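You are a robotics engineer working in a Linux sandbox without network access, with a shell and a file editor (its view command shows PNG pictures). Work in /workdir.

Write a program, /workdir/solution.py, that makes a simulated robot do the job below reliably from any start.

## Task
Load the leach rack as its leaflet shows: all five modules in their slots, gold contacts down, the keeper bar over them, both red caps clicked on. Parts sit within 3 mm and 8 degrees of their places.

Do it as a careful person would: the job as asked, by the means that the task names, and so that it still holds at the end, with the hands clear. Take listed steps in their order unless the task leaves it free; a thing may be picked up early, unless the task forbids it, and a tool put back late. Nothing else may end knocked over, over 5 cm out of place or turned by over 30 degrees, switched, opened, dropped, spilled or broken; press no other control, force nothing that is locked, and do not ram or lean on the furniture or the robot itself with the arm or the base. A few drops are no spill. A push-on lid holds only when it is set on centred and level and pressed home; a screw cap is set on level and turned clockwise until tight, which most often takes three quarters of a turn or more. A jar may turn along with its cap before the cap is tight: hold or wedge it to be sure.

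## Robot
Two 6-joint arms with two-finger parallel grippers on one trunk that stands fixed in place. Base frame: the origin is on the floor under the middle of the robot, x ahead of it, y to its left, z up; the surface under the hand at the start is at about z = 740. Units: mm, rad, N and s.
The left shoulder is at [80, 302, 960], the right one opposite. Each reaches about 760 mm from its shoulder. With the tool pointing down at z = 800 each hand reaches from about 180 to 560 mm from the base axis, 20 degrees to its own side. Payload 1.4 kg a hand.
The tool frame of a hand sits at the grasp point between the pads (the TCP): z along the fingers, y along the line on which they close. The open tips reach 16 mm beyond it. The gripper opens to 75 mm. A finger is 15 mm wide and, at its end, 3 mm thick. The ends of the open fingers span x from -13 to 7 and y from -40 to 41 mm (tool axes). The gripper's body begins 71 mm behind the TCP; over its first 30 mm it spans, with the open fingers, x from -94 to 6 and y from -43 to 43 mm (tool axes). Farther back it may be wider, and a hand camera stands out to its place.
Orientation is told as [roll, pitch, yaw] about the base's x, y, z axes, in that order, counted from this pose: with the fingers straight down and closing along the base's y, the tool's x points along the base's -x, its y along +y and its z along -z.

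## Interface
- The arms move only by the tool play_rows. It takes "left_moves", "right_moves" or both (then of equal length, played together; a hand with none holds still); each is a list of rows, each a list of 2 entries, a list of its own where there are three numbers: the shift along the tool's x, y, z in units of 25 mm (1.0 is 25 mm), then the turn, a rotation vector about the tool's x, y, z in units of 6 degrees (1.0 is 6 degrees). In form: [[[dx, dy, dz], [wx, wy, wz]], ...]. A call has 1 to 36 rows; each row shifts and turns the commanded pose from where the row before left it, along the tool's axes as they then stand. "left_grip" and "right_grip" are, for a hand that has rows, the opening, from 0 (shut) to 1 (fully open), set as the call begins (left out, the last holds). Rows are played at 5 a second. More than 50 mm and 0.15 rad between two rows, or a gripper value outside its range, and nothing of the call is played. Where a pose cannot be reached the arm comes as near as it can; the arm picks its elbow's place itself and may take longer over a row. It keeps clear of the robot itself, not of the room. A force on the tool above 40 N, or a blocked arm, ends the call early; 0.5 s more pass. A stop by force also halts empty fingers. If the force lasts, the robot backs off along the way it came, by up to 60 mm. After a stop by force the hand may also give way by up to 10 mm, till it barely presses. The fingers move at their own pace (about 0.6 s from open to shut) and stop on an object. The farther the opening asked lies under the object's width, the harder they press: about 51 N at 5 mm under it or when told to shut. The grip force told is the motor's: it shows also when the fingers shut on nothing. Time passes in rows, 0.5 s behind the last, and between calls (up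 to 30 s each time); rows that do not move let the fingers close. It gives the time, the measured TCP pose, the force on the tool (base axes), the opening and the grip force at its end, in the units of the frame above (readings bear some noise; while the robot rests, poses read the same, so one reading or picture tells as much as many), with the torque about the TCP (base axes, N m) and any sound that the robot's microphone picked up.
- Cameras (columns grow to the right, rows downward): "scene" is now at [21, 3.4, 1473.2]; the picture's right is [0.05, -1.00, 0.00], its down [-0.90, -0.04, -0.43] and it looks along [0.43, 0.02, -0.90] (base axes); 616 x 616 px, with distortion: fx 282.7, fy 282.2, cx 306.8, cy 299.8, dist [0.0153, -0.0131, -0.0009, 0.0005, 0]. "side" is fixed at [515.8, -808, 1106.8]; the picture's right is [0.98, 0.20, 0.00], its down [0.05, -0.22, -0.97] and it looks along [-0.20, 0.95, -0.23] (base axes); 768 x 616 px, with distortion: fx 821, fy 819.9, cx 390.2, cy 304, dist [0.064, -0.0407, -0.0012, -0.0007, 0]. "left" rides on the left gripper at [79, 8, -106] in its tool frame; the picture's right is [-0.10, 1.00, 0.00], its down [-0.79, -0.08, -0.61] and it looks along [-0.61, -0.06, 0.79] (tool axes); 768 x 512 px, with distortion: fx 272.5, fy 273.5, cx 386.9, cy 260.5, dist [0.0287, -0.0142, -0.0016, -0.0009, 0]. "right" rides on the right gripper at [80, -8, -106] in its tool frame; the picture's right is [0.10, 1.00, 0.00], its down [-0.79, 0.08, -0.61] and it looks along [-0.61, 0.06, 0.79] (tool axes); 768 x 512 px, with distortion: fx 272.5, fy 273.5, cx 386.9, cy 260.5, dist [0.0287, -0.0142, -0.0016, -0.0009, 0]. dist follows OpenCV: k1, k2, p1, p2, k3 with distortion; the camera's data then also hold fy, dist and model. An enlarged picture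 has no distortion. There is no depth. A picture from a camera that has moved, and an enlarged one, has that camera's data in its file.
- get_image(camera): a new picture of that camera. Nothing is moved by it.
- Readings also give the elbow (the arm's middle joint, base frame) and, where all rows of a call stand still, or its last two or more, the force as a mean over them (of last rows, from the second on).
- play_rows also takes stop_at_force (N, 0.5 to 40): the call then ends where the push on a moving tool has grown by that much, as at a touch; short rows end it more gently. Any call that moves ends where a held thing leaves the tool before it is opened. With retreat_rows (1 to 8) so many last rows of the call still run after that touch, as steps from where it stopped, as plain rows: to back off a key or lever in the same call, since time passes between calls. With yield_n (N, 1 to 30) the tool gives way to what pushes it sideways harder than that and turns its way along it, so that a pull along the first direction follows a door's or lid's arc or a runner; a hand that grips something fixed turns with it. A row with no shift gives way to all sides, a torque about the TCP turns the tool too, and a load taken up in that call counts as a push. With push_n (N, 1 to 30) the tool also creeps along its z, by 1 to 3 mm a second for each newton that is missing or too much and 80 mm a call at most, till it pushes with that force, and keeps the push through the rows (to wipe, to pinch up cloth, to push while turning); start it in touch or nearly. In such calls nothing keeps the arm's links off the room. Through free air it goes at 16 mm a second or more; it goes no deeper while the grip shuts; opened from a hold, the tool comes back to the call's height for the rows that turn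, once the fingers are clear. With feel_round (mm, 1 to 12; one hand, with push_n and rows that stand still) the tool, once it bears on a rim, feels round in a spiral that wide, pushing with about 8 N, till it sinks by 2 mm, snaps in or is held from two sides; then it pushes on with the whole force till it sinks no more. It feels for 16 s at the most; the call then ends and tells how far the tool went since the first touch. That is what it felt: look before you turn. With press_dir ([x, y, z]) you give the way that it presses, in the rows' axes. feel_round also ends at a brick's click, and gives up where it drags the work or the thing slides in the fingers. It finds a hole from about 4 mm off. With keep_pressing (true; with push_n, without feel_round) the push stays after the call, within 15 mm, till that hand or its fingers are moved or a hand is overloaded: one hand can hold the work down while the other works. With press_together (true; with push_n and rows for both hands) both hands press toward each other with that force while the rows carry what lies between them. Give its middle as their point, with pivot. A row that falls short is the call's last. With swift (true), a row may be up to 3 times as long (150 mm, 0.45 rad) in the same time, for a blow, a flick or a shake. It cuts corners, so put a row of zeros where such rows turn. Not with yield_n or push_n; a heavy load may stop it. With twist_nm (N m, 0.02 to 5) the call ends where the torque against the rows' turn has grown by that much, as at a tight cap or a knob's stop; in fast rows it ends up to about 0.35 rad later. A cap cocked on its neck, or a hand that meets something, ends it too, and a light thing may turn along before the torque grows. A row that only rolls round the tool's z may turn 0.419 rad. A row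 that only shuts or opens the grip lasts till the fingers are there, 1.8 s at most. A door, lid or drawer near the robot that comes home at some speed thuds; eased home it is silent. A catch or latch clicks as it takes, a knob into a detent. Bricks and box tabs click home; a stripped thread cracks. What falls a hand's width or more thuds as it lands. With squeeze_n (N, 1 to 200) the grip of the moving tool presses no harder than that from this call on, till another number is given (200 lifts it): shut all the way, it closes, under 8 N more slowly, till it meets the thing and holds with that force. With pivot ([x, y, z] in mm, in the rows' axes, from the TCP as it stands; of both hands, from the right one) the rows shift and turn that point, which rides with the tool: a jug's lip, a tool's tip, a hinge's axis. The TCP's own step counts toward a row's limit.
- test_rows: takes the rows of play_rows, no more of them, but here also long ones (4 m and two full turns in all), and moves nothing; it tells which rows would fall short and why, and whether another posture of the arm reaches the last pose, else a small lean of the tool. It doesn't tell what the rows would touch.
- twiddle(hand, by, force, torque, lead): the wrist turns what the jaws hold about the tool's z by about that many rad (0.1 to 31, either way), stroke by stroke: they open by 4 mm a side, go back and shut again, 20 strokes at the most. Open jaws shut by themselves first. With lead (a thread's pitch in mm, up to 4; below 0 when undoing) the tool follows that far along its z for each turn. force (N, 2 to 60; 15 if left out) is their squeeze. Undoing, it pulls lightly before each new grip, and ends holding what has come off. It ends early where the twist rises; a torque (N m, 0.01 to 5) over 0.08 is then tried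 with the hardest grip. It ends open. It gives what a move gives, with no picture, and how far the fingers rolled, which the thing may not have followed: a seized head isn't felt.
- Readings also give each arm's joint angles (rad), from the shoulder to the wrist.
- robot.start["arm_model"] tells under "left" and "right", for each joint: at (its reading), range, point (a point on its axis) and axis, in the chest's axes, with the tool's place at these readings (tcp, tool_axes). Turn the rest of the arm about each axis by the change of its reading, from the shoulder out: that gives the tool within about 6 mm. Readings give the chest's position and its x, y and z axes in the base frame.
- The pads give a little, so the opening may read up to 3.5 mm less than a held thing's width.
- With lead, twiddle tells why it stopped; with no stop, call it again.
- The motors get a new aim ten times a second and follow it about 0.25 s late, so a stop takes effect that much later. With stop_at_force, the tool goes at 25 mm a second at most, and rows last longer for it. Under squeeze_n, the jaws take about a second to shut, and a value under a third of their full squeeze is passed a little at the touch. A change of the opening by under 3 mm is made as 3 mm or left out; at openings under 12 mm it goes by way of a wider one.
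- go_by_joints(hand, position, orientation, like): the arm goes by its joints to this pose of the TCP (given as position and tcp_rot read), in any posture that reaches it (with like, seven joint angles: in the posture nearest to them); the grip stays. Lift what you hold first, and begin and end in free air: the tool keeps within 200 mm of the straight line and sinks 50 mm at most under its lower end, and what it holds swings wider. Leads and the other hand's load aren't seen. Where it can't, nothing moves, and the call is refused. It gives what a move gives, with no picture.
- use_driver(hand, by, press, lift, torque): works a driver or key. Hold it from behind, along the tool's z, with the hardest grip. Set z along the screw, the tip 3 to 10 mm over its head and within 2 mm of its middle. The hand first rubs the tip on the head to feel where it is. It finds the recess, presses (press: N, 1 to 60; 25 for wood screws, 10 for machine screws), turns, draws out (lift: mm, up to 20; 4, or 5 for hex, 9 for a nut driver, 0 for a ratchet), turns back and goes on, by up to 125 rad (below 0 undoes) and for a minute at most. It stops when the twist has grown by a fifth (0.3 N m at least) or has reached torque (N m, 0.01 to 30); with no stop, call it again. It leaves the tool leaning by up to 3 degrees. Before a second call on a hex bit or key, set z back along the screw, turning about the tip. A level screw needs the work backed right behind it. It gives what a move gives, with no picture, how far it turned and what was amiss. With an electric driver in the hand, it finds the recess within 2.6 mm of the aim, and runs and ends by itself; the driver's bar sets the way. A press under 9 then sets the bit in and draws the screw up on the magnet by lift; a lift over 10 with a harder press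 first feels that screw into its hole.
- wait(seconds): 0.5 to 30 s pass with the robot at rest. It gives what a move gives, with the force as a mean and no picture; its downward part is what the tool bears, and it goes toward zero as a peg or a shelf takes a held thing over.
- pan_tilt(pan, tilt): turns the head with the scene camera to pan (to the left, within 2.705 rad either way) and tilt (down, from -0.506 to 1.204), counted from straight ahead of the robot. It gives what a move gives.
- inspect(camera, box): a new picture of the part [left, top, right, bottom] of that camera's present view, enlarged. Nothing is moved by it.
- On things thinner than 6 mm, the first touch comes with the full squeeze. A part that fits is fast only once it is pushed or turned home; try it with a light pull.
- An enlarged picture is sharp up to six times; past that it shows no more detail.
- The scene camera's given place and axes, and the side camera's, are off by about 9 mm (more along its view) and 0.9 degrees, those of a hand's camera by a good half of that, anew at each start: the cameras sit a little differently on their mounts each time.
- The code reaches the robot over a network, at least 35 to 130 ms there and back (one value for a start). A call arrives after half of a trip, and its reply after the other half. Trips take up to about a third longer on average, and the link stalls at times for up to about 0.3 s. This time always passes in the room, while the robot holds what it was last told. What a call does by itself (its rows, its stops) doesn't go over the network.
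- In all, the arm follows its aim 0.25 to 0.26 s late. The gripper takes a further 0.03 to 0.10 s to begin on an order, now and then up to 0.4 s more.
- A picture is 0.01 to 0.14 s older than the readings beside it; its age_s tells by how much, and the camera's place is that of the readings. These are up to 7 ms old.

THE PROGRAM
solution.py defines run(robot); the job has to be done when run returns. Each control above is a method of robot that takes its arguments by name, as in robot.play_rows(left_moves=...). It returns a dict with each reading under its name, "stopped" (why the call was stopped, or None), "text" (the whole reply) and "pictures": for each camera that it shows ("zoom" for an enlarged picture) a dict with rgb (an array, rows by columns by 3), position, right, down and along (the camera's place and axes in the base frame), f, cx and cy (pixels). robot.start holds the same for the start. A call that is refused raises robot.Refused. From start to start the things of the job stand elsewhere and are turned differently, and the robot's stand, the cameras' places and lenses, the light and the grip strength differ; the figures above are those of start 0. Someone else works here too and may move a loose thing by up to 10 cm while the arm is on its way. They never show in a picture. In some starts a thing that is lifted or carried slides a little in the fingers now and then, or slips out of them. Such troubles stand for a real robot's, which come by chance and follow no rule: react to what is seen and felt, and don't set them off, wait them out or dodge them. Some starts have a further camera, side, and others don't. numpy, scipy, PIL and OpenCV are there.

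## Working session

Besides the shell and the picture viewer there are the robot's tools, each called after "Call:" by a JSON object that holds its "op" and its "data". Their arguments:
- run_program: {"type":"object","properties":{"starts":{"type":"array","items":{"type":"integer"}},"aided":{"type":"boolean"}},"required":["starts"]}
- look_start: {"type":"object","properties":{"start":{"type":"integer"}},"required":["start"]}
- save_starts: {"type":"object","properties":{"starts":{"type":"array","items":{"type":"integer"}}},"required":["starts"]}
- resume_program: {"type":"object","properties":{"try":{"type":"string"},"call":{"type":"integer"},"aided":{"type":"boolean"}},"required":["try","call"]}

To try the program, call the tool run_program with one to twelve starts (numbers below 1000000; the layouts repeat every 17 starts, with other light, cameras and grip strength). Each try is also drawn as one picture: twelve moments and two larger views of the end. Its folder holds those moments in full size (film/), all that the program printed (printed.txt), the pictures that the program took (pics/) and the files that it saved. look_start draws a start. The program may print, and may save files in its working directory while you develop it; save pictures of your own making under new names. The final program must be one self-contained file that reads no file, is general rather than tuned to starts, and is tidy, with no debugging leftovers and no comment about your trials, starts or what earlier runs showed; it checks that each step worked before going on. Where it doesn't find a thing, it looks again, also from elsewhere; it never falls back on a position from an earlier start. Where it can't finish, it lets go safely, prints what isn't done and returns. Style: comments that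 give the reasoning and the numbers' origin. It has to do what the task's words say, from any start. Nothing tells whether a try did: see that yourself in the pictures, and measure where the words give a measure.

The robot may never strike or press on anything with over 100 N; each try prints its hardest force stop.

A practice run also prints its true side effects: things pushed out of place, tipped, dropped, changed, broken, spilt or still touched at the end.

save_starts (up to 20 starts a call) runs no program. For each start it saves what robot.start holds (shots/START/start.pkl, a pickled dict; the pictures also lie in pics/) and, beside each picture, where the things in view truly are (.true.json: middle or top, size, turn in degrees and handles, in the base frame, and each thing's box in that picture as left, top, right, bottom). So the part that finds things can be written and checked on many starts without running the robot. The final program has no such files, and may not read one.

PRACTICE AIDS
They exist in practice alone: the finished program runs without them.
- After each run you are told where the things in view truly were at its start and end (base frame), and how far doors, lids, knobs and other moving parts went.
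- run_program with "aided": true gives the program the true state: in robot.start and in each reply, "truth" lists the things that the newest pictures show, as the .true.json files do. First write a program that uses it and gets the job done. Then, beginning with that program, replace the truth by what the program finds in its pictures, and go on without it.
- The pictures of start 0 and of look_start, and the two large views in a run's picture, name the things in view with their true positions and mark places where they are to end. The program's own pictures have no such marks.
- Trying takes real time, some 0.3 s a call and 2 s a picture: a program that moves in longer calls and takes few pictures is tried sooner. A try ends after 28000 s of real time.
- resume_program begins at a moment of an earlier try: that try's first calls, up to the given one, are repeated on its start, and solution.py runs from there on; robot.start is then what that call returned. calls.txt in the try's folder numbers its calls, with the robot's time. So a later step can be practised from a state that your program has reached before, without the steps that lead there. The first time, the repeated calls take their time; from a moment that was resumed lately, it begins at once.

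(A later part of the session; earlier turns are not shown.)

Call:
{"op": "run_program", "data": {"starts": [3,13,16,8,11,6]}}

```text
start 3: the program ran to its end; ended at 542 s after 293 calls; force stops 0; side effects: none; picture: runs/017_start3/film.png
truly, at the start (base frame, mm): scrap module middle [540.0, 155.0, 764.0], turned 0.0 degrees; laptop scrap module middle [580.0, -110.0, 763.0], turned 0.0 degrees; scrap module middle [540.0, 200.0, 764.0], turned 0.0 degrees; laptop scrap module middle [580.0, -155.0, 763.0], turned 0.0 degrees; scrap module middle [540.0, 245.0, 764.0], turned 0.0 degrees; keeper bar middle [462.0, -157.0, 762.0], turned -50.0 degrees; post cap middle [424.0, -73.0, 756.0], turned 140.0 degrees; post cap middle [669.0, -88.0, 756.0], turned -89.0 degrees; folded scrub top middle [559.0, -424.0, 769.0], turned -89.0 degrees; folded scrub top middle [576.0, -419.0, 749.0], turned -91.0 degrees; rack kit board middle [540.0, 20.0, 749.0], turned -90.0 degrees; blue scrub top middle [570.0, 485.0, 758.0], its own corners (two of the hem, then the upper outer ends) [[487.0, 681.0, 742.0], [354.0, 330.0, 741.0], [662.0, 264.0, 741.0], [631.0, 763.0, 747.0]], the middle of its top edge [685.0, 486.0, 752.0], 38% lying open; leach rack middle [570.0, 20.0, 776.0], turned -90.0 degrees
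truly, at the end (base frame, mm): scrap module middle [564.0, 21.0, 772.0], turned -90.0 degrees; laptop scrap module middle [543.0, 22.0, 772.0], turned 90.0 degrees; scrap module middle [521.0, 21.0, 772.0], turned -90.0 degrees; laptop scrap module middle [499.0, 21.0, 772.0], turned 90.0 degrees; scrap module middle [477.0, 22.0, 772.0], turned -90.0 degrees; keeper bar middle [521.0, 21.0, 802.0], turned -90.0 degrees; post cap middle [589.0, 22.0, 804.0], turned 141.0 degrees; post cap middle [453.0, 22.0, 804.0], turned -44.0 degrees; folded scrub top middle [559.0, -424.0, 769.0], turned -89.0 degrees; blue scrub top middle [570.0, 485.0, 758.0], its own corners (two of the hem, then the upper outer ends) [[487.0, 681.0, 742.0], [354.0, 330.0, 741.0], [662.0, 264.0, 741.0], [631.0, 763.0, 747.0]], the middle of its top edge [685.0, 486.0, 752.0], 38% lying open; folded scrub top middle [576.0, -419.0, 749.0], turned -91.0 degrees
TROUBLE 257 the rack is not where it was
TROUBLE 266 the cap is not where it was
DONE

start 13: the program ran to its end; ended at 381 s after 267 calls; force stops 0; side effects: none; picture: runs/017_start13/film.png
truly, at the start (base frame, mm): scrap module middle [390.0, 105.0, 764.0], turned 0.0 degrees; laptop scrap module middle [430.0, -160.0, 763.0], turned 0.0 degrees; scrap module middle [390.0, 150.0, 764.0], turned 0.0 degrees; laptop scrap module middle [430.0, -205.0, 763.0], turned 0.0 degrees; scrap module middle [390.0, 195.0, 764.0], turned 0.0 degrees; keeper bar middle [420.0, -262.0, 762.0], turned -90.0 degrees; post cap middle [286.0, -151.0, 756.0], turned -66.0 degrees; post cap middle [237.0, -111.0, 748.0], turned 97.0 degrees; rack kit board middle [390.0, -30.0, 749.0], turned -90.0 degrees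; leach rack middle [420.0, -30.0, 776.0], turned -90.0 degrees; leach rack leaflet middle [661.0, -13.0, 873.0], turned -89.0 degrees; blue scrub top middle [420.0, 435.0, 758.0], its own corners (two of the hem, then the upper outer ends) [[337.0, 631.0, 742.0], [204.0, 280.0, 741.0], [513.0, 214.0, 741.0], [481.0, 713.0, 747.0]], the middle of its top edge [535.0, 435.0, 752.0], 38% lying open; folded scrub top middle [409.0, -474.0, 769.0], turned -89.0 degrees; folded scrub top middle [426.0, -469.0, 749.0], turned -91.0 degrees
truly, at the end (base frame, mm): scrap module middle [464.0, -31.0, 772.0], turned 90.0 degrees; laptop scrap module middle [430.0, -160.0, 763.0], turned 0.0 degrees; scrap module middle [386.0, 149.0, 769.0], turned 1.0 degrees; laptop scrap module middle [430.0, -205.0, 763.0], turned 0.0 degrees; scrap module middle [390.0, 195.0, 764.0], turned 0.0 degrees; keeper bar middle [420.0, -262.0, 762.0], turned -90.0 degrees; post cap middle [286.0, -151.0, 756.0], turned -66.0 degrees; post cap middle [237.0, -111.0, 748.0], turned 97.0 degrees; rack kit board middle [390.0, -30.0, 750.0], turned -90.0 degrees; leach rack middle [420.0, -30.0, 777.0], turned -90.0 degrees; folded scrub top middle [409.0, -474.0, 769.0], turned -89.0 degrees; folded scrub top middle [426.0, -469.0, 749.0], turned -91.0 degrees; blue scrub top middle [420.0, 435.0, 758.0], its own corners (two of the hem, then the upper outer ends) [[337.0, 631.0, 742.0], [204.0, 280.0, 741.0], [512.0, 214.0, 741.0], [481.0, 713.0, 747.0]], the middle of its top edge [535.0, 435.0, 752.0], 38% lying open; leach rack leaflet middle [661.0, -13.0, 873.0], turned -89.0 degrees; green scrub top middle [667.0, 454.0, 757.0], its own corners (two of the hem, then the upper outer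 ends) [[889.0, 262.0, 742.0], [825.0, 638.0, 742.0], [562.0, 727.0, 747.0], [575.0, 250.0, 744.0]], the middle of its top edge [552.0, 464.0, 742.0], 37% lying open
TROUBLE 105 the long module does not go into its place
TROUBLE 159 the long module does not go into its place
TROUBLE 213 the long module does not go into its place
TROUBLE 267 the long module does not go into its place
lf.load(*SEATS[done])
    ~~~~~~~~~^^^^^^^^^^^^^^
  File "solution.py", line 1143, in load
    self.lower(shape, plan, held)
    ~~~~~~~~~~^^^^^^^^^^^^^^^^^^^
  File "solution.py", line 1122, in lower
    raise Trouble(f"the {shape.name} does not go into its place")
<run_path>.Trouble: the long module does not go into its place

start 16: the program ran to its end; ended at 362 s after 223 calls; force stops 0; side effects: none; picture: runs/017_start16/film.png
truly, at the start (base frame, mm): scrap module middle [390.0, 155.0, 764.0], turned 0.0 degrees; laptop scrap module middle [430.0, -110.0, 763.0], turned 0.0 degrees; scrap module middle [390.0, 200.0, 764.0], turned 0.0 degrees; laptop scrap module middle [430.0, -155.0, 763.0], turned 0.0 degrees; scrap module middle [390.0, 245.0, 764.0], turned 0.0 degrees; keeper bar middle [420.0, -212.0, 762.0], turned -90.0 degrees; post cap middle [292.0, 11.0, 756.0], turned -36.0 degrees; post cap middle [408.0, -79.0, 756.0], turned 70.0 degrees; rack kit board middle [390.0, 20.0, 749.0], turned -90.0 degrees; leach rack middle [420.0, 20.0, 776.0], turned -90.0 degrees; blue scrub top middle [420.0, 485.0, 758.0], its own corners (two of the hem, then the upper outer ends) [[337.0, 681.0, 742.0], [204.0, 330.0, 741.0], [513.0, 264.0, 741.0], [481.0, 763.0, 747.0]], the middle of its top edge [535.0, 486.0, 752.0], 38% lying open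; leach rack leaflet middle [661.0, 16.0, 873.0], turned -90.0 degrees
truly, at the end (base frame, mm): scrap module middle [464.0, 19.0, 771.0], turned -90.0 degrees; laptop scrap module middle [398.0, 19.0, 771.0], turned 90.0 degrees; scrap module middle [420.0, 20.0, 771.0], turned -90.0 degrees; laptop scrap module middle [442.0, 20.0, 771.0], turned 90.0 degrees; scrap module middle [376.0, 20.0, 771.0], turned -90.0 degrees; keeper bar middle [421.0, 19.0, 801.0], turned -90.0 degrees; post cap middle [488.0, 20.0, 804.0], turned 23.0 degrees; post cap middle [352.0, 20.0, 804.0], turned 44.0 degrees; folded scrub top middle [409.0, -424.0, 769.0], turned -89.0 degrees; folded scrub top middle [426.0, -419.0, 749.0], turned -91.0 degrees; blue scrub top middle [420.0, 485.0, 758.0], its own corners (two of the hem, then the upper outer ends) [[337.0, 681.0, 742.0], [204.0, 330.0, 741.0], [512.0, 264.0, 740.0], [481.0, 763.0, 747.0]], the middle of its top edge [535.0, 486.0, 752.0], 38% lying open; green scrub top middle [667.0, 505.0, 757.0], its own corners (two of the hem, then the upper outer ends) [[889.0, 312.0, 742.0], [825.0, 689.0, 742.0], [561.0, 778.0, 747.0], [575.0, 301.0, 744.0]], the middle of its top edge [552.0, 515.0, 742.0], 37% lying open
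DONE

start 8: the program ran to its end; ended at 356 s after 207 calls; force stops 0; side effects: none; picture: runs/017_start8/film.png
truly, at the start (base frame, mm): scrap module middle [440.0, 205.0, 764.0], turned 0.0 degrees; laptop scrap module middle [480.0, -60.0, 763.0], turned 0.0 degrees; scrap module middle [440.0, 250.0, 764.0], turned 0.0 degrees; laptop scrap module middle [480.0, -105.0, 763.0], turned 0.0 degrees; scrap module middle [440.0, 295.0, 764.0], turned 0.0 degrees; keeper bar middle [303.0, 108.0, 762.0], turned -139.0 degrees; post cap middle [539.0, 208.0, 757.0], turned 136.0 degrees; post cap middle [565.0, -58.0, 756.0], turned 44.0 degrees; folded scrub top middle [459.0, -374.0, 769.0], turned -89.0 degrees; folded scrub top middle [476.0, -369.0, 749.0], turned -91.0 degrees; rack kit board middle [440.0, 70.0, 749.0], turned -90.0 degrees; leach rack middle [470.0, 70.0, 776.0], turned -90.0 degrees; blue scrub top middle [470.0, 535.0, 758.0], its own corners (two of the hem, then the upper outer ends) [[387.0, 731.0, 742.0], [254.0, 380.0, 741.0], [563.0, 314.0, 741.0], [531.0, 813.0, 747.0]], the middle of its top edge [585.0, 535.0, 752.0], 38% lying open
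truly, at the end (base frame, mm): scrap module middle [514.0, 70.0, 771.0], turned -90.0 degrees; laptop scrap module middle [493.0, 70.0, 771.0], turned -90.0 degrees; scrap module middle [471.0, 70.0, 771.0], turned -90.0 degrees; laptop scrap module middle [448.0, 70.0, 771.0], turned 90.0 degrees; scrap module middle [426.0, 70.0, 771.0], turned -90.0 degrees; keeper bar middle [471.0, 70.0, 801.0], turned -90.0 degrees; post cap middle [538.0, 70.0, 804.0], turned 114.0 degrees; post cap middle [402.0, 70.0, 804.0], turned 44.0 degrees; folded scrub top middle [459.0, -374.0, 769.0], turned -89.0 degrees; blue scrub top middle [470.0, 535.0, 758.0], its own corners (two of the hem, then the upper outer ends) [[387.0, 731.0, 742.0], [254.0, 380.0, 741.0], [562.0, 314.0, 740.0], [531.0, 813.0, 747.0]], the middle of its top edge [585.0, 535.0, 752.0], 38% lying open; folded scrub top middle [476.0, -369.0, 749.0], turned -91.0 degrees
DONE

start 11: the program ran to its end; ended at 412 s after 226 calls; force stops 0; side effects: none; picture: runs/017_start11/film.png
truly, at the start (base frame, mm): scrap module middle [490.0, 105.0, 764.0], turned 0.0 degrees; laptop scrap module middle [530.0, -160.0, 763.0], turned 0.0 degrees; scrap module middle [490.0, 150.0, 764.0], turned 0.0 degrees; laptop scrap module middle [530.0, -205.0, 763.0], turned 0.0 degrees; scrap module middle [490.0, 195.0, 764.0], turned 0.0 degrees; keeper bar middle [356.0, -128.0, 762.0], turned 15.0 degrees; post cap middle [457.0, -200.0, 756.0], turned 125.0 degrees; post cap middle [340.0, -261.0, 748.0], turned -123.0 degrees; folded scrub top middle [509.0, -474.0, 769.0], turned -89.0 degrees; blue scrub top middle [520.0, 435.0, 758.0], its own corners (two of the hem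, then the upper outer ends) [[437.0, 631.0, 742.0], [304.0, 280.0, 741.0], [612.0, 214.0, 741.0], [581.0, 713.0, 747.0]], the middle of its top edge [635.0, 436.0, 752.0], 38% lying open; folded scrub top middle [526.0, -469.0, 749.0], turned -91.0 degrees; rack kit board middle [490.0, -30.0, 749.0], turned -90.0 degrees; leach rack middle [520.0, -30.0, 776.0], turned -90.0 degrees
truly, at the end (base frame, mm): scrap module middle [539.0, -33.0, 771.0], turned 90.0 degrees; laptop scrap module middle [473.0, -32.0, 771.0], turned 89.0 degrees; scrap module middle [495.0, -32.0, 771.0], turned -91.0 degrees; laptop scrap module middle [517.0, -33.0, 771.0], turned 90.0 degrees; scrap module middle [451.0, -32.0, 771.0], turned -91.0 degrees; keeper bar middle [495.0, -33.0, 801.0], turned -91.0 degrees; post cap middle [563.0, -33.0, 804.0], turned 74.0 degrees; post cap middle [427.0, -32.0, 804.0], turned -74.0 degrees; folded scrub top middle [509.0, -474.0, 769.0], turned -89.0 degrees; blue scrub top middle [520.0, 435.0, 758.0], its own corners (two of the hem, then the upper outer ends) [[437.0, 631.0, 742.0], [304.0, 280.0, 741.0], [612.0, 214.0, 740.0], [581.0, 713.0, 747.0]], the middle of its top edge [635.0, 436.0, 752.0], 38% lying open; folded scrub top middle [526.0, -469.0, 749.0], turned -91.0 degrees
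DONE

start 6: the program ran to its end; ended at 410 s after 267 calls; force stops 0; side effects: none; picture: runs/017_start6/film.png
truly, at the start (base frame, mm): scrap module middle [390.0, 55.0, 764.0], turned 0.0 degrees; laptop scrap module middle [430.0, -210.0, 763.0], turned 0.0 degrees; scrap module middle [390.0, 100.0, 764.0], turned 0.0 degrees; laptop scrap module middle [430.0, -255.0, 763.0], turned 0.0 degrees; scrap module middle [390.0, 145.0, 764.0], turned 0.0 degrees; keeper bar middle [420.0, -312.0, 762.0], turned -90.0 degrees; post cap middle [307.0, -83.0, 756.0], turned -99.0 degrees; post cap middle [492.0, 23.0, 757.0], turned 171.0 degrees; rack kit board middle [390.0, -80.0, 749.0], turned -90.0 degrees; leach rack middle [420.0, -80.0, 776.0], turned -90.0 degrees; blue scrub top middle [420.0, 385.0, 758.0], its own corners (two of the hem, then the upper outer ends) [[337.0, 581.0, 742.0], [204.0, 230.0, 741.0], [513.0, 164.0, 741.0], [481.0, 663.0, 747.0]], the middle of its top edge [535.0, 385.0, 752.0], 38% lying open; leach rack leaflet middle [691.0, -43.0, 873.0], turned -91.0 degrees
truly, at the end (base frame, mm): scrap module middle [464.0, -81.0, 772.0], turned 90.0 degrees; laptop scrap module middle [442.0, -81.0, 772.0], turned 90.0 degrees; scrap module middle [420.0, -81.0, 772.0], turned 90.0 degrees; laptop scrap module middle [398.0, -81.0, 772.0], turned 90.0 degrees; scrap module middle [376.0, -81.0, 772.0], turned -90.0 degrees; keeper bar middle [421.0, -80.0, 802.0], turned -90.0 degrees; post cap middle [488.0, -80.0, 804.0], turned 172.0 degrees; post cap middle [352.0, -80.0, 804.0], turned 170.0 degrees; folded scrub top middle [409.0, -524.0, 769.0], turned -89.0 degrees; folded scrub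 top middle [426.0, -519.0, 749.0], turned -91.0 degrees; blue scrub top middle [420.0, 385.0, 758.0], its own corners (two of the hem, then the upper outer ends) [[337.0, 581.0, 742.0], [204.0, 230.0, 741.0], [513.0, 164.0, 740.0], [481.0, 663.0, 747.0]], the middle of its top edge [535.0, 385.0, 752.0], 38% lying open; rack kit board middle [390.0, -80.0, 750.0], turned -90.0 degrees; leach rack middle [420.0, -80.0, 777.0], turned -90.0 degrees
DONE
```

```bash
cd /workdir; sed -n 1,42p runs/017_start13/said.txt | cut -c1-175; echo ......; grep -n -A100 "^place_rack" runs/017_start3/said.txt | grep -E "rack|check|press|TROUBLE|^[0-9]*-(cap|keeper|long|short)" | cut -c1-150; grep -B22 -A14 "TROUBLE 257" runs/017_start3/said.txt | cut -c1-150
```

```text
[428.218 -34.039 751.706] -1.1 [array([ 0.016,  0.006, -0.002, -0.062,  0.   , -0.025]), array([-0.022,  0.001,  0.019, -0.036,  0.001,  0.092])] residual [0.8 1.3 0.7 0.1 0.1
  check 34 long module [ 0. -0. -0. -0.  0.  0.] [0.]
survey [('keeper bar', array([ 424., -266.,  744.])), ('short module', array([ 436., -209.,  744.])), ('long module', array([403., 192., 744.])), ('long module', array([402., 
place_rack {0: 1.20938374979084}
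long module right 1.21 [401. 102. 744.] lean 22 [-5.3  0.  33. ] 28 yaws -1 90
   take 39 60 [-1.4 -1.3 59.8 -0.3 0.2 -0.0] [0.98] [1.0 2.2 0.1 0.1 -0.0 0.0]
   take 41 0 [-1.7 1.4 0.2 -0.2 0.0 0.1] [1.   0.97] [2.2 2.3 0.6 0.5 -0.0 -0.1]
   measure 45 [1.   0.99] [0.1 -0.1 -0.2 0.1 -0.0 0.1] [0.85 1.  ] [-3.6 0.2 2.5 -0.1 0.1 0.0] 
  hover [-4.   0.5  2.5 -4.   0.5  1.8]
   measure 48 [1. 1.] [0.3 0.0 -0.2 0.1 -0.0 0.1] [0.93 1.  ] [-3.6 0.0 2.8 0.0 -0.4 0.2] 
  hover [ 0.1  0.4 -1.6  0.1  0.6 -0.4]
   measure 51 [1. 1.] [-0.0 0.0 -0.7 0.0 -0.0 0.1] [1. 1.] [-3.4 -0.1 1.9 0.1 -0.2 0.0] 
  down [-0.1 0.4 0.4 0.4 -0.4 -0.1] [-1.8, -0.3, 4.4]
  check 56 long module [-0.4 -0.  -0.3 -0.4 -0.   0.2] [1.]
long module left 0.82 [402. 147. 744.] lean 12 [-2.7  0.  32.6] 28 yaws -1 -90
   take 58 60 [-0.3 1.4 56.6 0.5 0.3 -0.1] [0.98] [-3.5 -1.0 -0.0 -0.6 -0.0 0.1]
   take 60 0 [-4.0 0.1 -4.4 -0.1 0.2 -0.2] [0.97 0.51] [-3.1 -1.0 0.1 -0.5 -0.0 0.2]
   take 62 0 [-3.4 0.7 -3.5 -0.0 0.1 -0.1] [0.97 0.48] [-3.4 -1.0 0.1 -0.5 -0.0 0.2]
   take 64 0 [-3.5 -0.3 -3.1 -0.2 0.0 0.1] [0.97 0.44] [-3.1 -1.0 0.1 -0.5 -0.0 0.2]
   measure 68 [1. 1.] [2.3 1.6 1.3 -0.1 -0.1 -0.2] [0.61 1.  ] [-1.6 -0.4 -1.3 0.3 -0.0 0.2] 
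  hover [ 0.3 -2.1 -0.8  0.3 -1.6 -1.1]
   measure 71 [0.99 0.98] [1.9 1.6 1.2 -0.1 -0.1 -0.2] [0.59 0.99] [-1.8 -0.4 -1.3 0.3 0.5 0.3] 
  hover [-3.7  1.1 -2.8 -3.7  1.9 -4.4]
   measure 74 [1.   0.98] [1.6 1.4 1.0 -0.1 -0.0 -0.2] [0.56 0.99] [-1.7 -0.3 -1.4 0.2 0.4 0.3] 
  hover [-2.7  1.5 -3.4 -2.7  1.2 -2.7]
   measure 77 [0.99 0.96] [1.7 1.3 1.2 -0.1 -0.1 -0.2] [0.56 1.  ] [-1.5 -0.4 -1.2 0.2 0.5 0.4] 
  hover [-3.5  1.6 -2.1 -3.5  1.5 -2.1]
   measure 80 [1.   0.99] [1.8 1.5 1.0 -0.1 -0.0 -0.2] [0.6 1. ] [-1.9 -0.3 -1.0 0.2 0.3 0.2] 
  hover [-4.6 -1.5 -3.7 -4.6 -1.6 -3.5]
   measure 83 [0.98 1.  ] [1.8 1.4 1.0 -0.1 -0.1 -0.2] [0.59 0.99] [-1.6 -0.3 -1.2 0.2 0.4 0.2] 
  hover [-3.1 -0.8 -3.2 -3.1 -0.7 -3.1]
   measure 86 [0.99 0.98] [1.8 1.4 1.2 -0.1 -0.1 -0.2] [0.59 0.96] [-1.7 -0.3 -1.0 0.2 0.4 0.2] 
  hover [-3.  -1.4 -2.9 -3.  -1.7 -2.5]
   measure 89 [0.99 0.99] [1.8 1.5 0.8 -0.1 -0.0 -0.2] [0.56 0.97] [-1.5 -0.3 -1.5 0.2 0.4 0.2] 
  hover [-2.6 -1.8 -3.  -2.6 -2.2 -3.6]
   measure 92 [0.99 1.  ] [1.7 1.6 1.0 -0.1 -0.1 -0.2] [0.56 1.  ] [-1.8 -0.3 -1.1 0.2 0.5 0.3] 
  hover [-3.1 -0.6 -3.9 -3.1 -0.1 -3.9]
   measure 95 [0.99 0.99] [1.7 1.6 0.9 -0.1 -0.0 -0.2] [0.57 0.99] [-1.8 -0.3 -1.2 0.2 0.3 0.2] 
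  hover [-3.9 -0.7 -3.8 -3.9 -1.  -3.6]
   measure 98 [1. 1.] [1.6 1.4 1.1 -0.1 -0.1 -0.2] [0.56 1.  ] [-1.8 -0.3 -1.2 0.2 0.4 0.3] 
  hover [-3.4 -0.6 -3.8 -3.4 -0.2 -3.9]
   measure 101 [0.99 0.96] [1.6 1.6 1.1 -0.1 -0.0 -0.2] [0.56 1.  ] [-1.9 -0.3 -1.4 0.2 0.5 0.2] 
......
4:place_rack {0: 99, 35: 99, 60: 3.0135003137229472}
5-rack left 0.85 [573.  24. 756.] lean 22 [-73.3   0.   35. ] 36 yaws 0 0
10-  check 43 long module [-0.  0.  0.  0. -0. -0.] [0.]
11-rack now [523.855  25.453 756.478] 0.08219937353599849
12-long module left 3.81 [543. 159. 748.] lean 42 [-30.    0.   32.2] 28 yaws 0 -90
33-  check 80 long module [-0.3  0.  -0.6 -0.3  0.  -0.5] [1.]
34-long module left 1.58 [543. 204. 748.] lean 32 [-7.8  0.  32.9] 28 yaws 0 -90
51-  check 112 long module [-0.3 -0.1  0.6 -0.3 -0.   1. ] [0.99]
52-long module left 0.95 [543. 249. 748.] lean 22 [-5.3  0.  33. ] 28 yaws 1 -90
63-  check 134 long module [ 0.4 -0.   0.4  0.4 -0.1  1.1] [0.99]
64-short module right 3.34 [ 586. -106.  748.] lean 42 [-10.    0.   32.2] 28 yaws 0 90
79-  check 162 short module [-0.3 -0.   0.5 -0.3 -0.   0.4] [0.91]
80-short module right 1.78 [ 586. -151.  748.] lean 32 [-7.8  0.  32.9] 28 yaws 0 90
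93-  check 187 short module [-0.4 -0.1  0.9 -0.4 -0.1  0.6] [0.99]
94:place_rack {35: 2.846094403931672}
95-rack left 0.75 [524.  25. 756.] lean 22 [-73.3   0.   35. ] 36 yaws 0 0
98-  check 198 keeper bar [-0. -0. -0. -0. -0. -0.] [0.02]
99-rack now [524.008  25.288 756.478] 0.15666222352849513
100-keeper bar right 1.67 [ 467. -154.  748.] lean 32 [-7.8  0.  28.9] 38 yaws 40 0
109-  check 217 keeper bar [ 0.5 -0.2  0.8  0.5 -0.4 -0.8] [0.98]
110-cap left 2.52 [428. -70. 748.] lean 32 [-7.8  0.  21.9] 36 yaws -33 -30
122-  press 7 [-0.6, -0.8, 9.2] True
123-  check 240 cap [ 0.  -0.1 -0.   0.  -0.1 -0. ] [1.]
124-cap right 3.77 [673. -83. 748.] lean 42 [-10.    0.   25.7] 36 yaws 26 0
130-TROUBLE 257 the rack is not where it was
131-  check 259 cap [0. 0. 0. 0. 0. 0.] [0.]
133-cap right 3.74 [673. -85. 748.] lean 42 [-10.    0.   25.7] 36 yaws 25 0
136-TROUBLE 266 the cap is not where it was
137-  check 268 cap [0. 0. 0. 0. 0. 0.] [0.]
139-cap right 4.88 [659. -15. 748.] lean 42 [-10.    0.   21.2] 36 yaws 28 60
150-  press 7 [-3.3, -1.8, 9.8] True
151-  check 293 cap [-0.   0.   0.1 -0.   0.   0.1] [0.91]
  down [-0.3 -0.8 0.5 0.6 0.6 -0.2] [-0.6, 1.6, 3.5]
  check 217 keeper bar [ 0.5 -0.2  0.8  0.5 -0.4 -0.8] [0.98]
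cap left 2.52 [428. -70. 748.] lean 32 [-7.8  0.  21.9] 36 yaws -33 -30
   take 219 60 [0.6 0.5 61.8 0.1 -0.1 0.1] [1.] [0.8 -1.8 0.2 -0.0 0.0 -0.0]
   take 221 0 [2.3 -0.1 -1.0 0.0 -0.1 0.2] [0.97 0.89] [-0.2 -1.8 1.2 0.1 -0.0 0.0]
   measure 225 [0.99 1.  ] [0.1 -0.0 1.4 -0.1 -0.2 0.1] [0.18 0.95] [1.2 -0.2 -0.7 0.0 0.1 0.0] 
  hover [ 0.9 -0.1 -2.6  0.9 -0.1 -2.6]
   measure 228 [0.97 1.  ] [-0.3 0.1 0.2 -0.0 -0.0 0.1] [0.54 0.95] [0.3 -0.1 -0.2 0.0 0.0 0.0] 
  hover [0.4 0.7 2.7 0.4 0.7 2.7]
   measure 231 [0.97 1.  ] [-0.3 -0.0 0.4 -0.0 -0.1 0.1] [0.54 0.95] [0.4 -0.1 0.0 0.0 0.1 0.0] 
  hover [-0.3 -0.9 -0.5 -0.3 -0.9 -0.5]
   measure 234 [0.95 1.  ] [-0.2 -0.1 0.5 -0.0 -0.0 0.1] [0.54 0.95] [-0.0 0.2 0.4 -0.0 0.2 0.0] 
  down [0.2 0.4 0.9 0.0 -0.1 0.3] [3.1, -2.8, 3.9]
  [235 heard: snap]
  press 7 [-0.6, -0.8, 9.2] True
  check 240 cap [ 0.  -0.1 -0.   0.  -0.1 -0. ] [1.]
cap right 3.77 [673. -83. 748.] lean 42 [-10.    0.   25.7] 36 yaws 26 0
   take 242 60 [1.2 -0.1 60.9 0.0 -0.4 -0.1] [1.] [-0.5 0.4 -0.4 0.0 0.0 0.0]
   take 244 0 [-0.8 0.4 2.3 0.3 0.0 -0.1] [1.   0.81] [0.1 0.6 -0.8 0.0 0.0 0.0]
   take 246 0 [0.4 0.1 1.3 -0.1 -0.2 -0.2] [1.   0.83] [0.2 0.5 -0.9 0.0 0.1 0.0]
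   measure 250 [1.   0.59] [0.4 0.1 0.5 0.0 0.0 -0.1] [0.87 0.  ] [1.2 -0.6 0.2 0.1 0.6 -0.0] 
  hover [ 1.6 -0.4 -0.7  1.6 -0.4 -0.7]
TROUBLE 257 the rack is not where it was
  check 259 cap [0. 0. 0. 0. 0. 0.] [0.]
survey [('cap', array([673., -85., 748.]))]
cap right 3.74 [673. -85. 748.] lean 42 [-10.    0.   25.7] 36 yaws 25 0
   take 264 60 [0.9 -2.6 58.5 -0.2 -0.4 0.2] [1.] [-0.1 2.2 -0.3 0.0 0.0 0.0]
   take 266 0 [-0.3 0.5 3.3 -0.0 -0.2 0.0] [1. 0.] [-0.1 2.2 -0.3 0.0 0.0 0.0]
TROUBLE 266 the cap is not where it was
  check 268 cap [0. 0. 0. 0. 0. 0.] [0.]
survey [('cap', array([659., -15., 748.]))]
cap right 4.88 [659. -15. 748.] lean 42 [-10.    0.   21.2] 36 yaws 28 60
   take 273 60 [-12.9 0.2 61.6 -0.0 -0.3 -0.0] [1.] [10.9 1.1 2.6 -0.0 0.0 -0.0]
   take 275 0 [6.0 1.1 -4.2 0.1 0.8 0.1] [0.12 0.77] [-1.1 1.4 0.7 -0.0 -0.0 0.0]
   take 277 0 [-0.6 -1.0 -1.3 -0.0 0.4 0.0] [0.12 0.86] [-1.5 1.5 0.1 -0.0 -0.0 -0.0]
   measure 281 [1.   0.99] [-0.3 0.7 -0.7 0.1 0.1 0.1] [1.   0.75] [0.7 -0.2 -0.8 0.1 -0.2 -0.0] 
  hover [-0.4 -0.8 -1.6 -0.4 -0.8 -1.6]
```

```bash
cd /workdir && wc -l src/*.py && cat src/a_base.py src/b_view.py
```

```text
   75 src/a_base.py
  265 src/b2_shape.py
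  141 src/b_view.py
  241 src/c_arm.py
   76 src/d_cal.py
  505 src/d_job.py
   42 src/z_dev.py
 1345 total
import collections
import functools
import itertools

import cv2
import numpy as np
from scipy.optimize import least_squares
from scipy.spatial import ConvexHull
from scipy.spatial.transform import Rotation

DEG = np.pi / 180
X, Y, Z = np.eye(3)


class Trouble(Exception):
    """A step that cannot be finished; the text says what is amiss."""


# ---------------------------------------------------------------- poses (4 x 4, mm)

def rot(vector):
    return cv2.Rodrigues(np.asarray(vector, float))[0]


def rotvec(matrix):
    return Rotation.from_matrix(matrix).as_rotvec()


def frame(position=(0, 0, 0), rotation=None):
    pose = np.eye(4)
    pose[:3, 3] = position
    if rotation is not None:
        pose[:3, :3] = rotation
    return pose


def level(position, yaw):
    return frame(position, rot(Z * yaw))


def inverse(pose):
    return frame(-pose[:3, :3].T @ pose[:3, 3], pose[:3, :3].T)


def apply(pose, points):
    return np.asarray(points, float) @ pose[:3, :3].T + pose[:3, 3]


def shifted(pose, shift):
    return frame(shift) @ pose


def nudged(pose, step):
    """The pose after a shift step[:3] and a turn step[3:] in its own axes."""
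    return pose @ frame(step[:3], rot(step[3:]))


def gap(a, b):
    """The step that takes pose a to pose b."""
    step = inverse(a) @ b
    return np.r_[step[:3, 3], rotvec(step[:3, :3])]


def yaw_of(pose):
    return np.arctan2(pose[1, 0], pose[0, 0])


def unit(vectors):
    return vectors / np.linalg.norm(vectors, axis=-1, keepdims=True)


def pointing_down(yaw, lean):
    """Tool axes; a lean below zero tips the wrist toward the hand camera's side."""
    return rot(Z * yaw) @ np.diag([-1.0, 1.0, -1.0]) @ rot(Y * lean)


# ---------------------------------------------------------------- pictures

def given_pose(picture):
    axes = np.array([picture["right"], picture["down"], picture["along"]]).T
    return frame(picture["position"], Rotation.from_matrix(axes).as_matrix())


class View:
    """A picture with its lens, the best known pose of its camera, and the hand that is in the way."""

    def __init__(self, picture, pose, hiding=()):
        self.hiding = list(hiding)
        self.rgb = picture["rgb"].astype(np.float32)
        self.size = np.array(self.rgb.shape[1::-1])
        self.focal = np.array([picture["f"], picture.get("fy", picture["f"])], float)
        self.centre = np.array([picture["cx"], picture["cy"]], float)
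        self.dist = np.array(picture.get("dist", np.zeros(5)), float)
        self.pose = pose
        self.tints = {}

    def tinted(self, tint):
        if tint not in self.tints:
            self.tints[tint] = tint(cv2.GaussianBlur(self.rgb, (0, 0), 0.8)).astype(np.float32)
        return self.tints[tint]

    @property
    def eye(self):
        return self.pose[:3, 3]

    def pixels(self, points, pose=None):
        pose = self.pose if pose is None else pose
        local = (np.asarray(points, float) - pose[:3, 3]) @ pose[:3, :3]
        depth = np.maximum(local[..., 2], 1.0)
        x, y = local[..., 0] / depth, local[..., 1] / depth
        k1, k2, p1, p2, k3 = self.dist
        r = np.minimum(x * x + y * y, 3.5)      # the lens model holds only inside the picture
        radial = 1 + r * (k1 + r * (k2 + r * k3))
        bent = np.stack([x * radial + 2 * p1 * x * y + p2 * (r + 2 * x * x),
                         y * radial + 2 * p2 * x * y + p1 * (r + 2 * y * y)], -1)
        return bent * self.focal + self.centre

    def on_plane(self, pixels, z):
        """Where the rays through these pixels reach height z."""
        lens = np.array([[self.focal[0], 0, self.centre[0]], [0, self.focal[1], self.centre[1]], [0, 0, 1]])
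        flat = cv2.undistortPoints(np.asarray(pixels, float).reshape(-1, 1, 2), lens, self.dist)[:, 0]
        rays = np.c_[flat, np.ones(len(flat))] @ self.pose[:3, :3].T
        return self.eye + rays * ((z - self.eye[2]) / np.minimum(rays[:, 2], -1e-3))[:, None]

    def inside(self, pixels, margin=2):
        return np.all((pixels > margin) & (pixels < self.size - 1 - margin), axis=-1)

    def scale(self, points):
        """Pixels to a millimetre at these points."""
        return self.focal[0] / np.maximum((np.asarray(points) - self.eye) @ self.pose[:3, 2], 1.0)

    def normals(self, points, directions, pose=None):
        """Pixels of points on edges, and the edges' normals in the picture."""
        pixels = self.pixels(points, pose)
        along = unit(self.pixels(points + 0.1 * directions, pose) - pixels + 1e-12)
        return pixels, np.c_[along[:, 1], -along[:, 0]]


def sample(image, pixels):
    flat = pixels.reshape(-1, 2).astype(np.float32)
    padded = np.vstack([flat, np.zeros((1000 - len(flat) % 1000, 2), np.float32)])     # remap wants a grid
    values = cv2.remap(image, padded.reshape(-1, 1000, 2), None, cv2.INTER_LINEAR,
                       borderMode=cv2.BORDER_REPLICATE)
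    return values.reshape((-1,) + image.shape[2:])[:len(flat)].reshape(pixels.shape[:-1] + image.shape[2:])


def steepest_rise(image, pixels, normals, reach):
    """Along each normal, the place where the image rises most, and by how much in a pixel."""
    steps = np.arange(-reach - 0.5, reach + 0.51, 0.5)
    profile = sample(image, pixels[:, None] + normals[:, None] * steps[:, None])
    rise = profile[:, 2:] - profile[:, :-2]
    best = np.clip(rise.argmax(1), 1, rise.shape[1] - 2)
    before, peak, after = (rise[np.arange(len(rise)), best + k] for k in (-1, 0, 1))
    between = np.clip(0.5 * (before - after) / np.minimum(before - 2 * peak + after, -1e-6), -1, 1)
    return pixels + normals * (steps[1:-1][best] + 0.5 * between)[:, None], peak


# ---------------------------------------------------------------- hand camera against its fingers

# The hand cameras as designed (tool frame); the true mounts differ by some millimetres.
MOUNTS = {"left": frame([79.66, 7.98, -106.26], rot([-0.4968, -0.5475, 1.60134])),
          "right": frame([79.47, -7.68, -106.93], rot([-0.53363, -0.4838, 1.41516]))}

# Edges of the fingers that the hand camera sees, measured in its pictures: both ends as
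# (x, distance from the pad's face, z), the finger that has the edge (0 both, 1 the plain one,
# 2 the one with the toothed rail), the side on which the background lies, and the sample count.
FINGER_EDGES = [((7.0, 2.84, 14.03), (7.06, 6.57, -7.21), 0, 1, 8),
                ((7.27, 7.13, -12.03), (7.32, 20.02, -42.99), 0, 1, 14),
                ((1.07, 0.24, 15.53), (-5.1, 0.15, 14.71), 0, -1, 3),
                ((-7.96, -0.12, 10.96), (-35.25, 1.25, -19.78), 0, -1, 12),
                ((3.01, 24.68, -62.82), (-24.01, 24.38, -62.97), 1, 1, 10),
                ((5.96, 24.19, -57.98), (5.75, 24.36, -66.98), 2, 1, 4),
                ((1.98, 25.31, -69.63), (-15.04, 25.3, -69.62), 2, 1, 6),
                ((7.89, -27.0, -64.73), (7.74, -17.0, -64.63), 2, 1, 5),
                ((6.39, 0.62, 15.26), (4.39, 0.02, 15.26), 0, -1, 1)]
FULL_OPENING = 75.0


def find_mount(side, pictures):
    """The hand camera's pose in the tool frame, from the outline of the open fingers."""
    points, directions = [], []
    for (start, end, owner, sense, count), finger in itertools.product(FINGER_EDGES, (-1, 1)):
        if owner in (0, 1 if (finger < 0) == (side == "left") else 2):
            line = np.linspace(start, end, 2 * count + 1)[1::2]
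            points.append((line + Y * FULL_OPENING / 2) * [1, finger, 1])
            directions += [unit(np.subtract(end, start) * [1, finger, 1]) * sense * finger] * count
    points, directions = np.vstack(points), np.array(directions)

    # Over several pictures the background averages out, while the dark fingers stay.
    view = View(pictures[0], MOUNTS[side])
    mean = np.mean([p["rgb"] for p in pictures], axis=0).astype(np.float32)
    grey = cv2.cvtColor(mean, cv2.COLOR_RGB2GRAY)
    soft = cv2.GaussianBlur(np.log(grey + 15), (0, 0), 2.5)
    slope = np.dstack([cv2.Sobel(soft, -1, 1, 0), cv2.Sobel(soft, -1, 0, 1)]) / 8
    shifts = np.array(list(itertools.product(np.arange(-18, 18.1, 1.5), repeat=3)))
    normals = view.normals(points, directions)[1]
    tried = view.pixels(points - shifts[:, None])
    score = np.clip((sample(slope, tried) * normals).sum(-1), -0.02, 0.05).mean(1)
    score -= 0.03 * sample(np.log(grey + 15) + mean.std(-1) / 8, tried - 4 * normals).mean(1)

    def mount(x):
        return frame(MOUNTS[side][:3, 3] + x[:3], rot(x[3:]) @ MOUNTS[side][:3, :3])

    x = np.r_[shifts[score.argmax()], 0, 0, 0]
    grey = cv2.GaussianBlur(grey, (0, 0), 0.7)
    for reach in (8, 6, 4, 2.5):
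        pixels, normals = view.normals(points, directions, mount(x))
        edges, rise = steepest_rise(grey, pixels, normals, reach)

        def misfit(x):
            across = ((view.pixels(points, mount(x)) - edges) * normals).sum(1)
            return np.r_[across[rise > 4] / (reach / 8), x[:3] / 6, x[3:] / 0.005]

        x = least_squares(misfit, x, loss="cauchy").x
    return mount(x)
```

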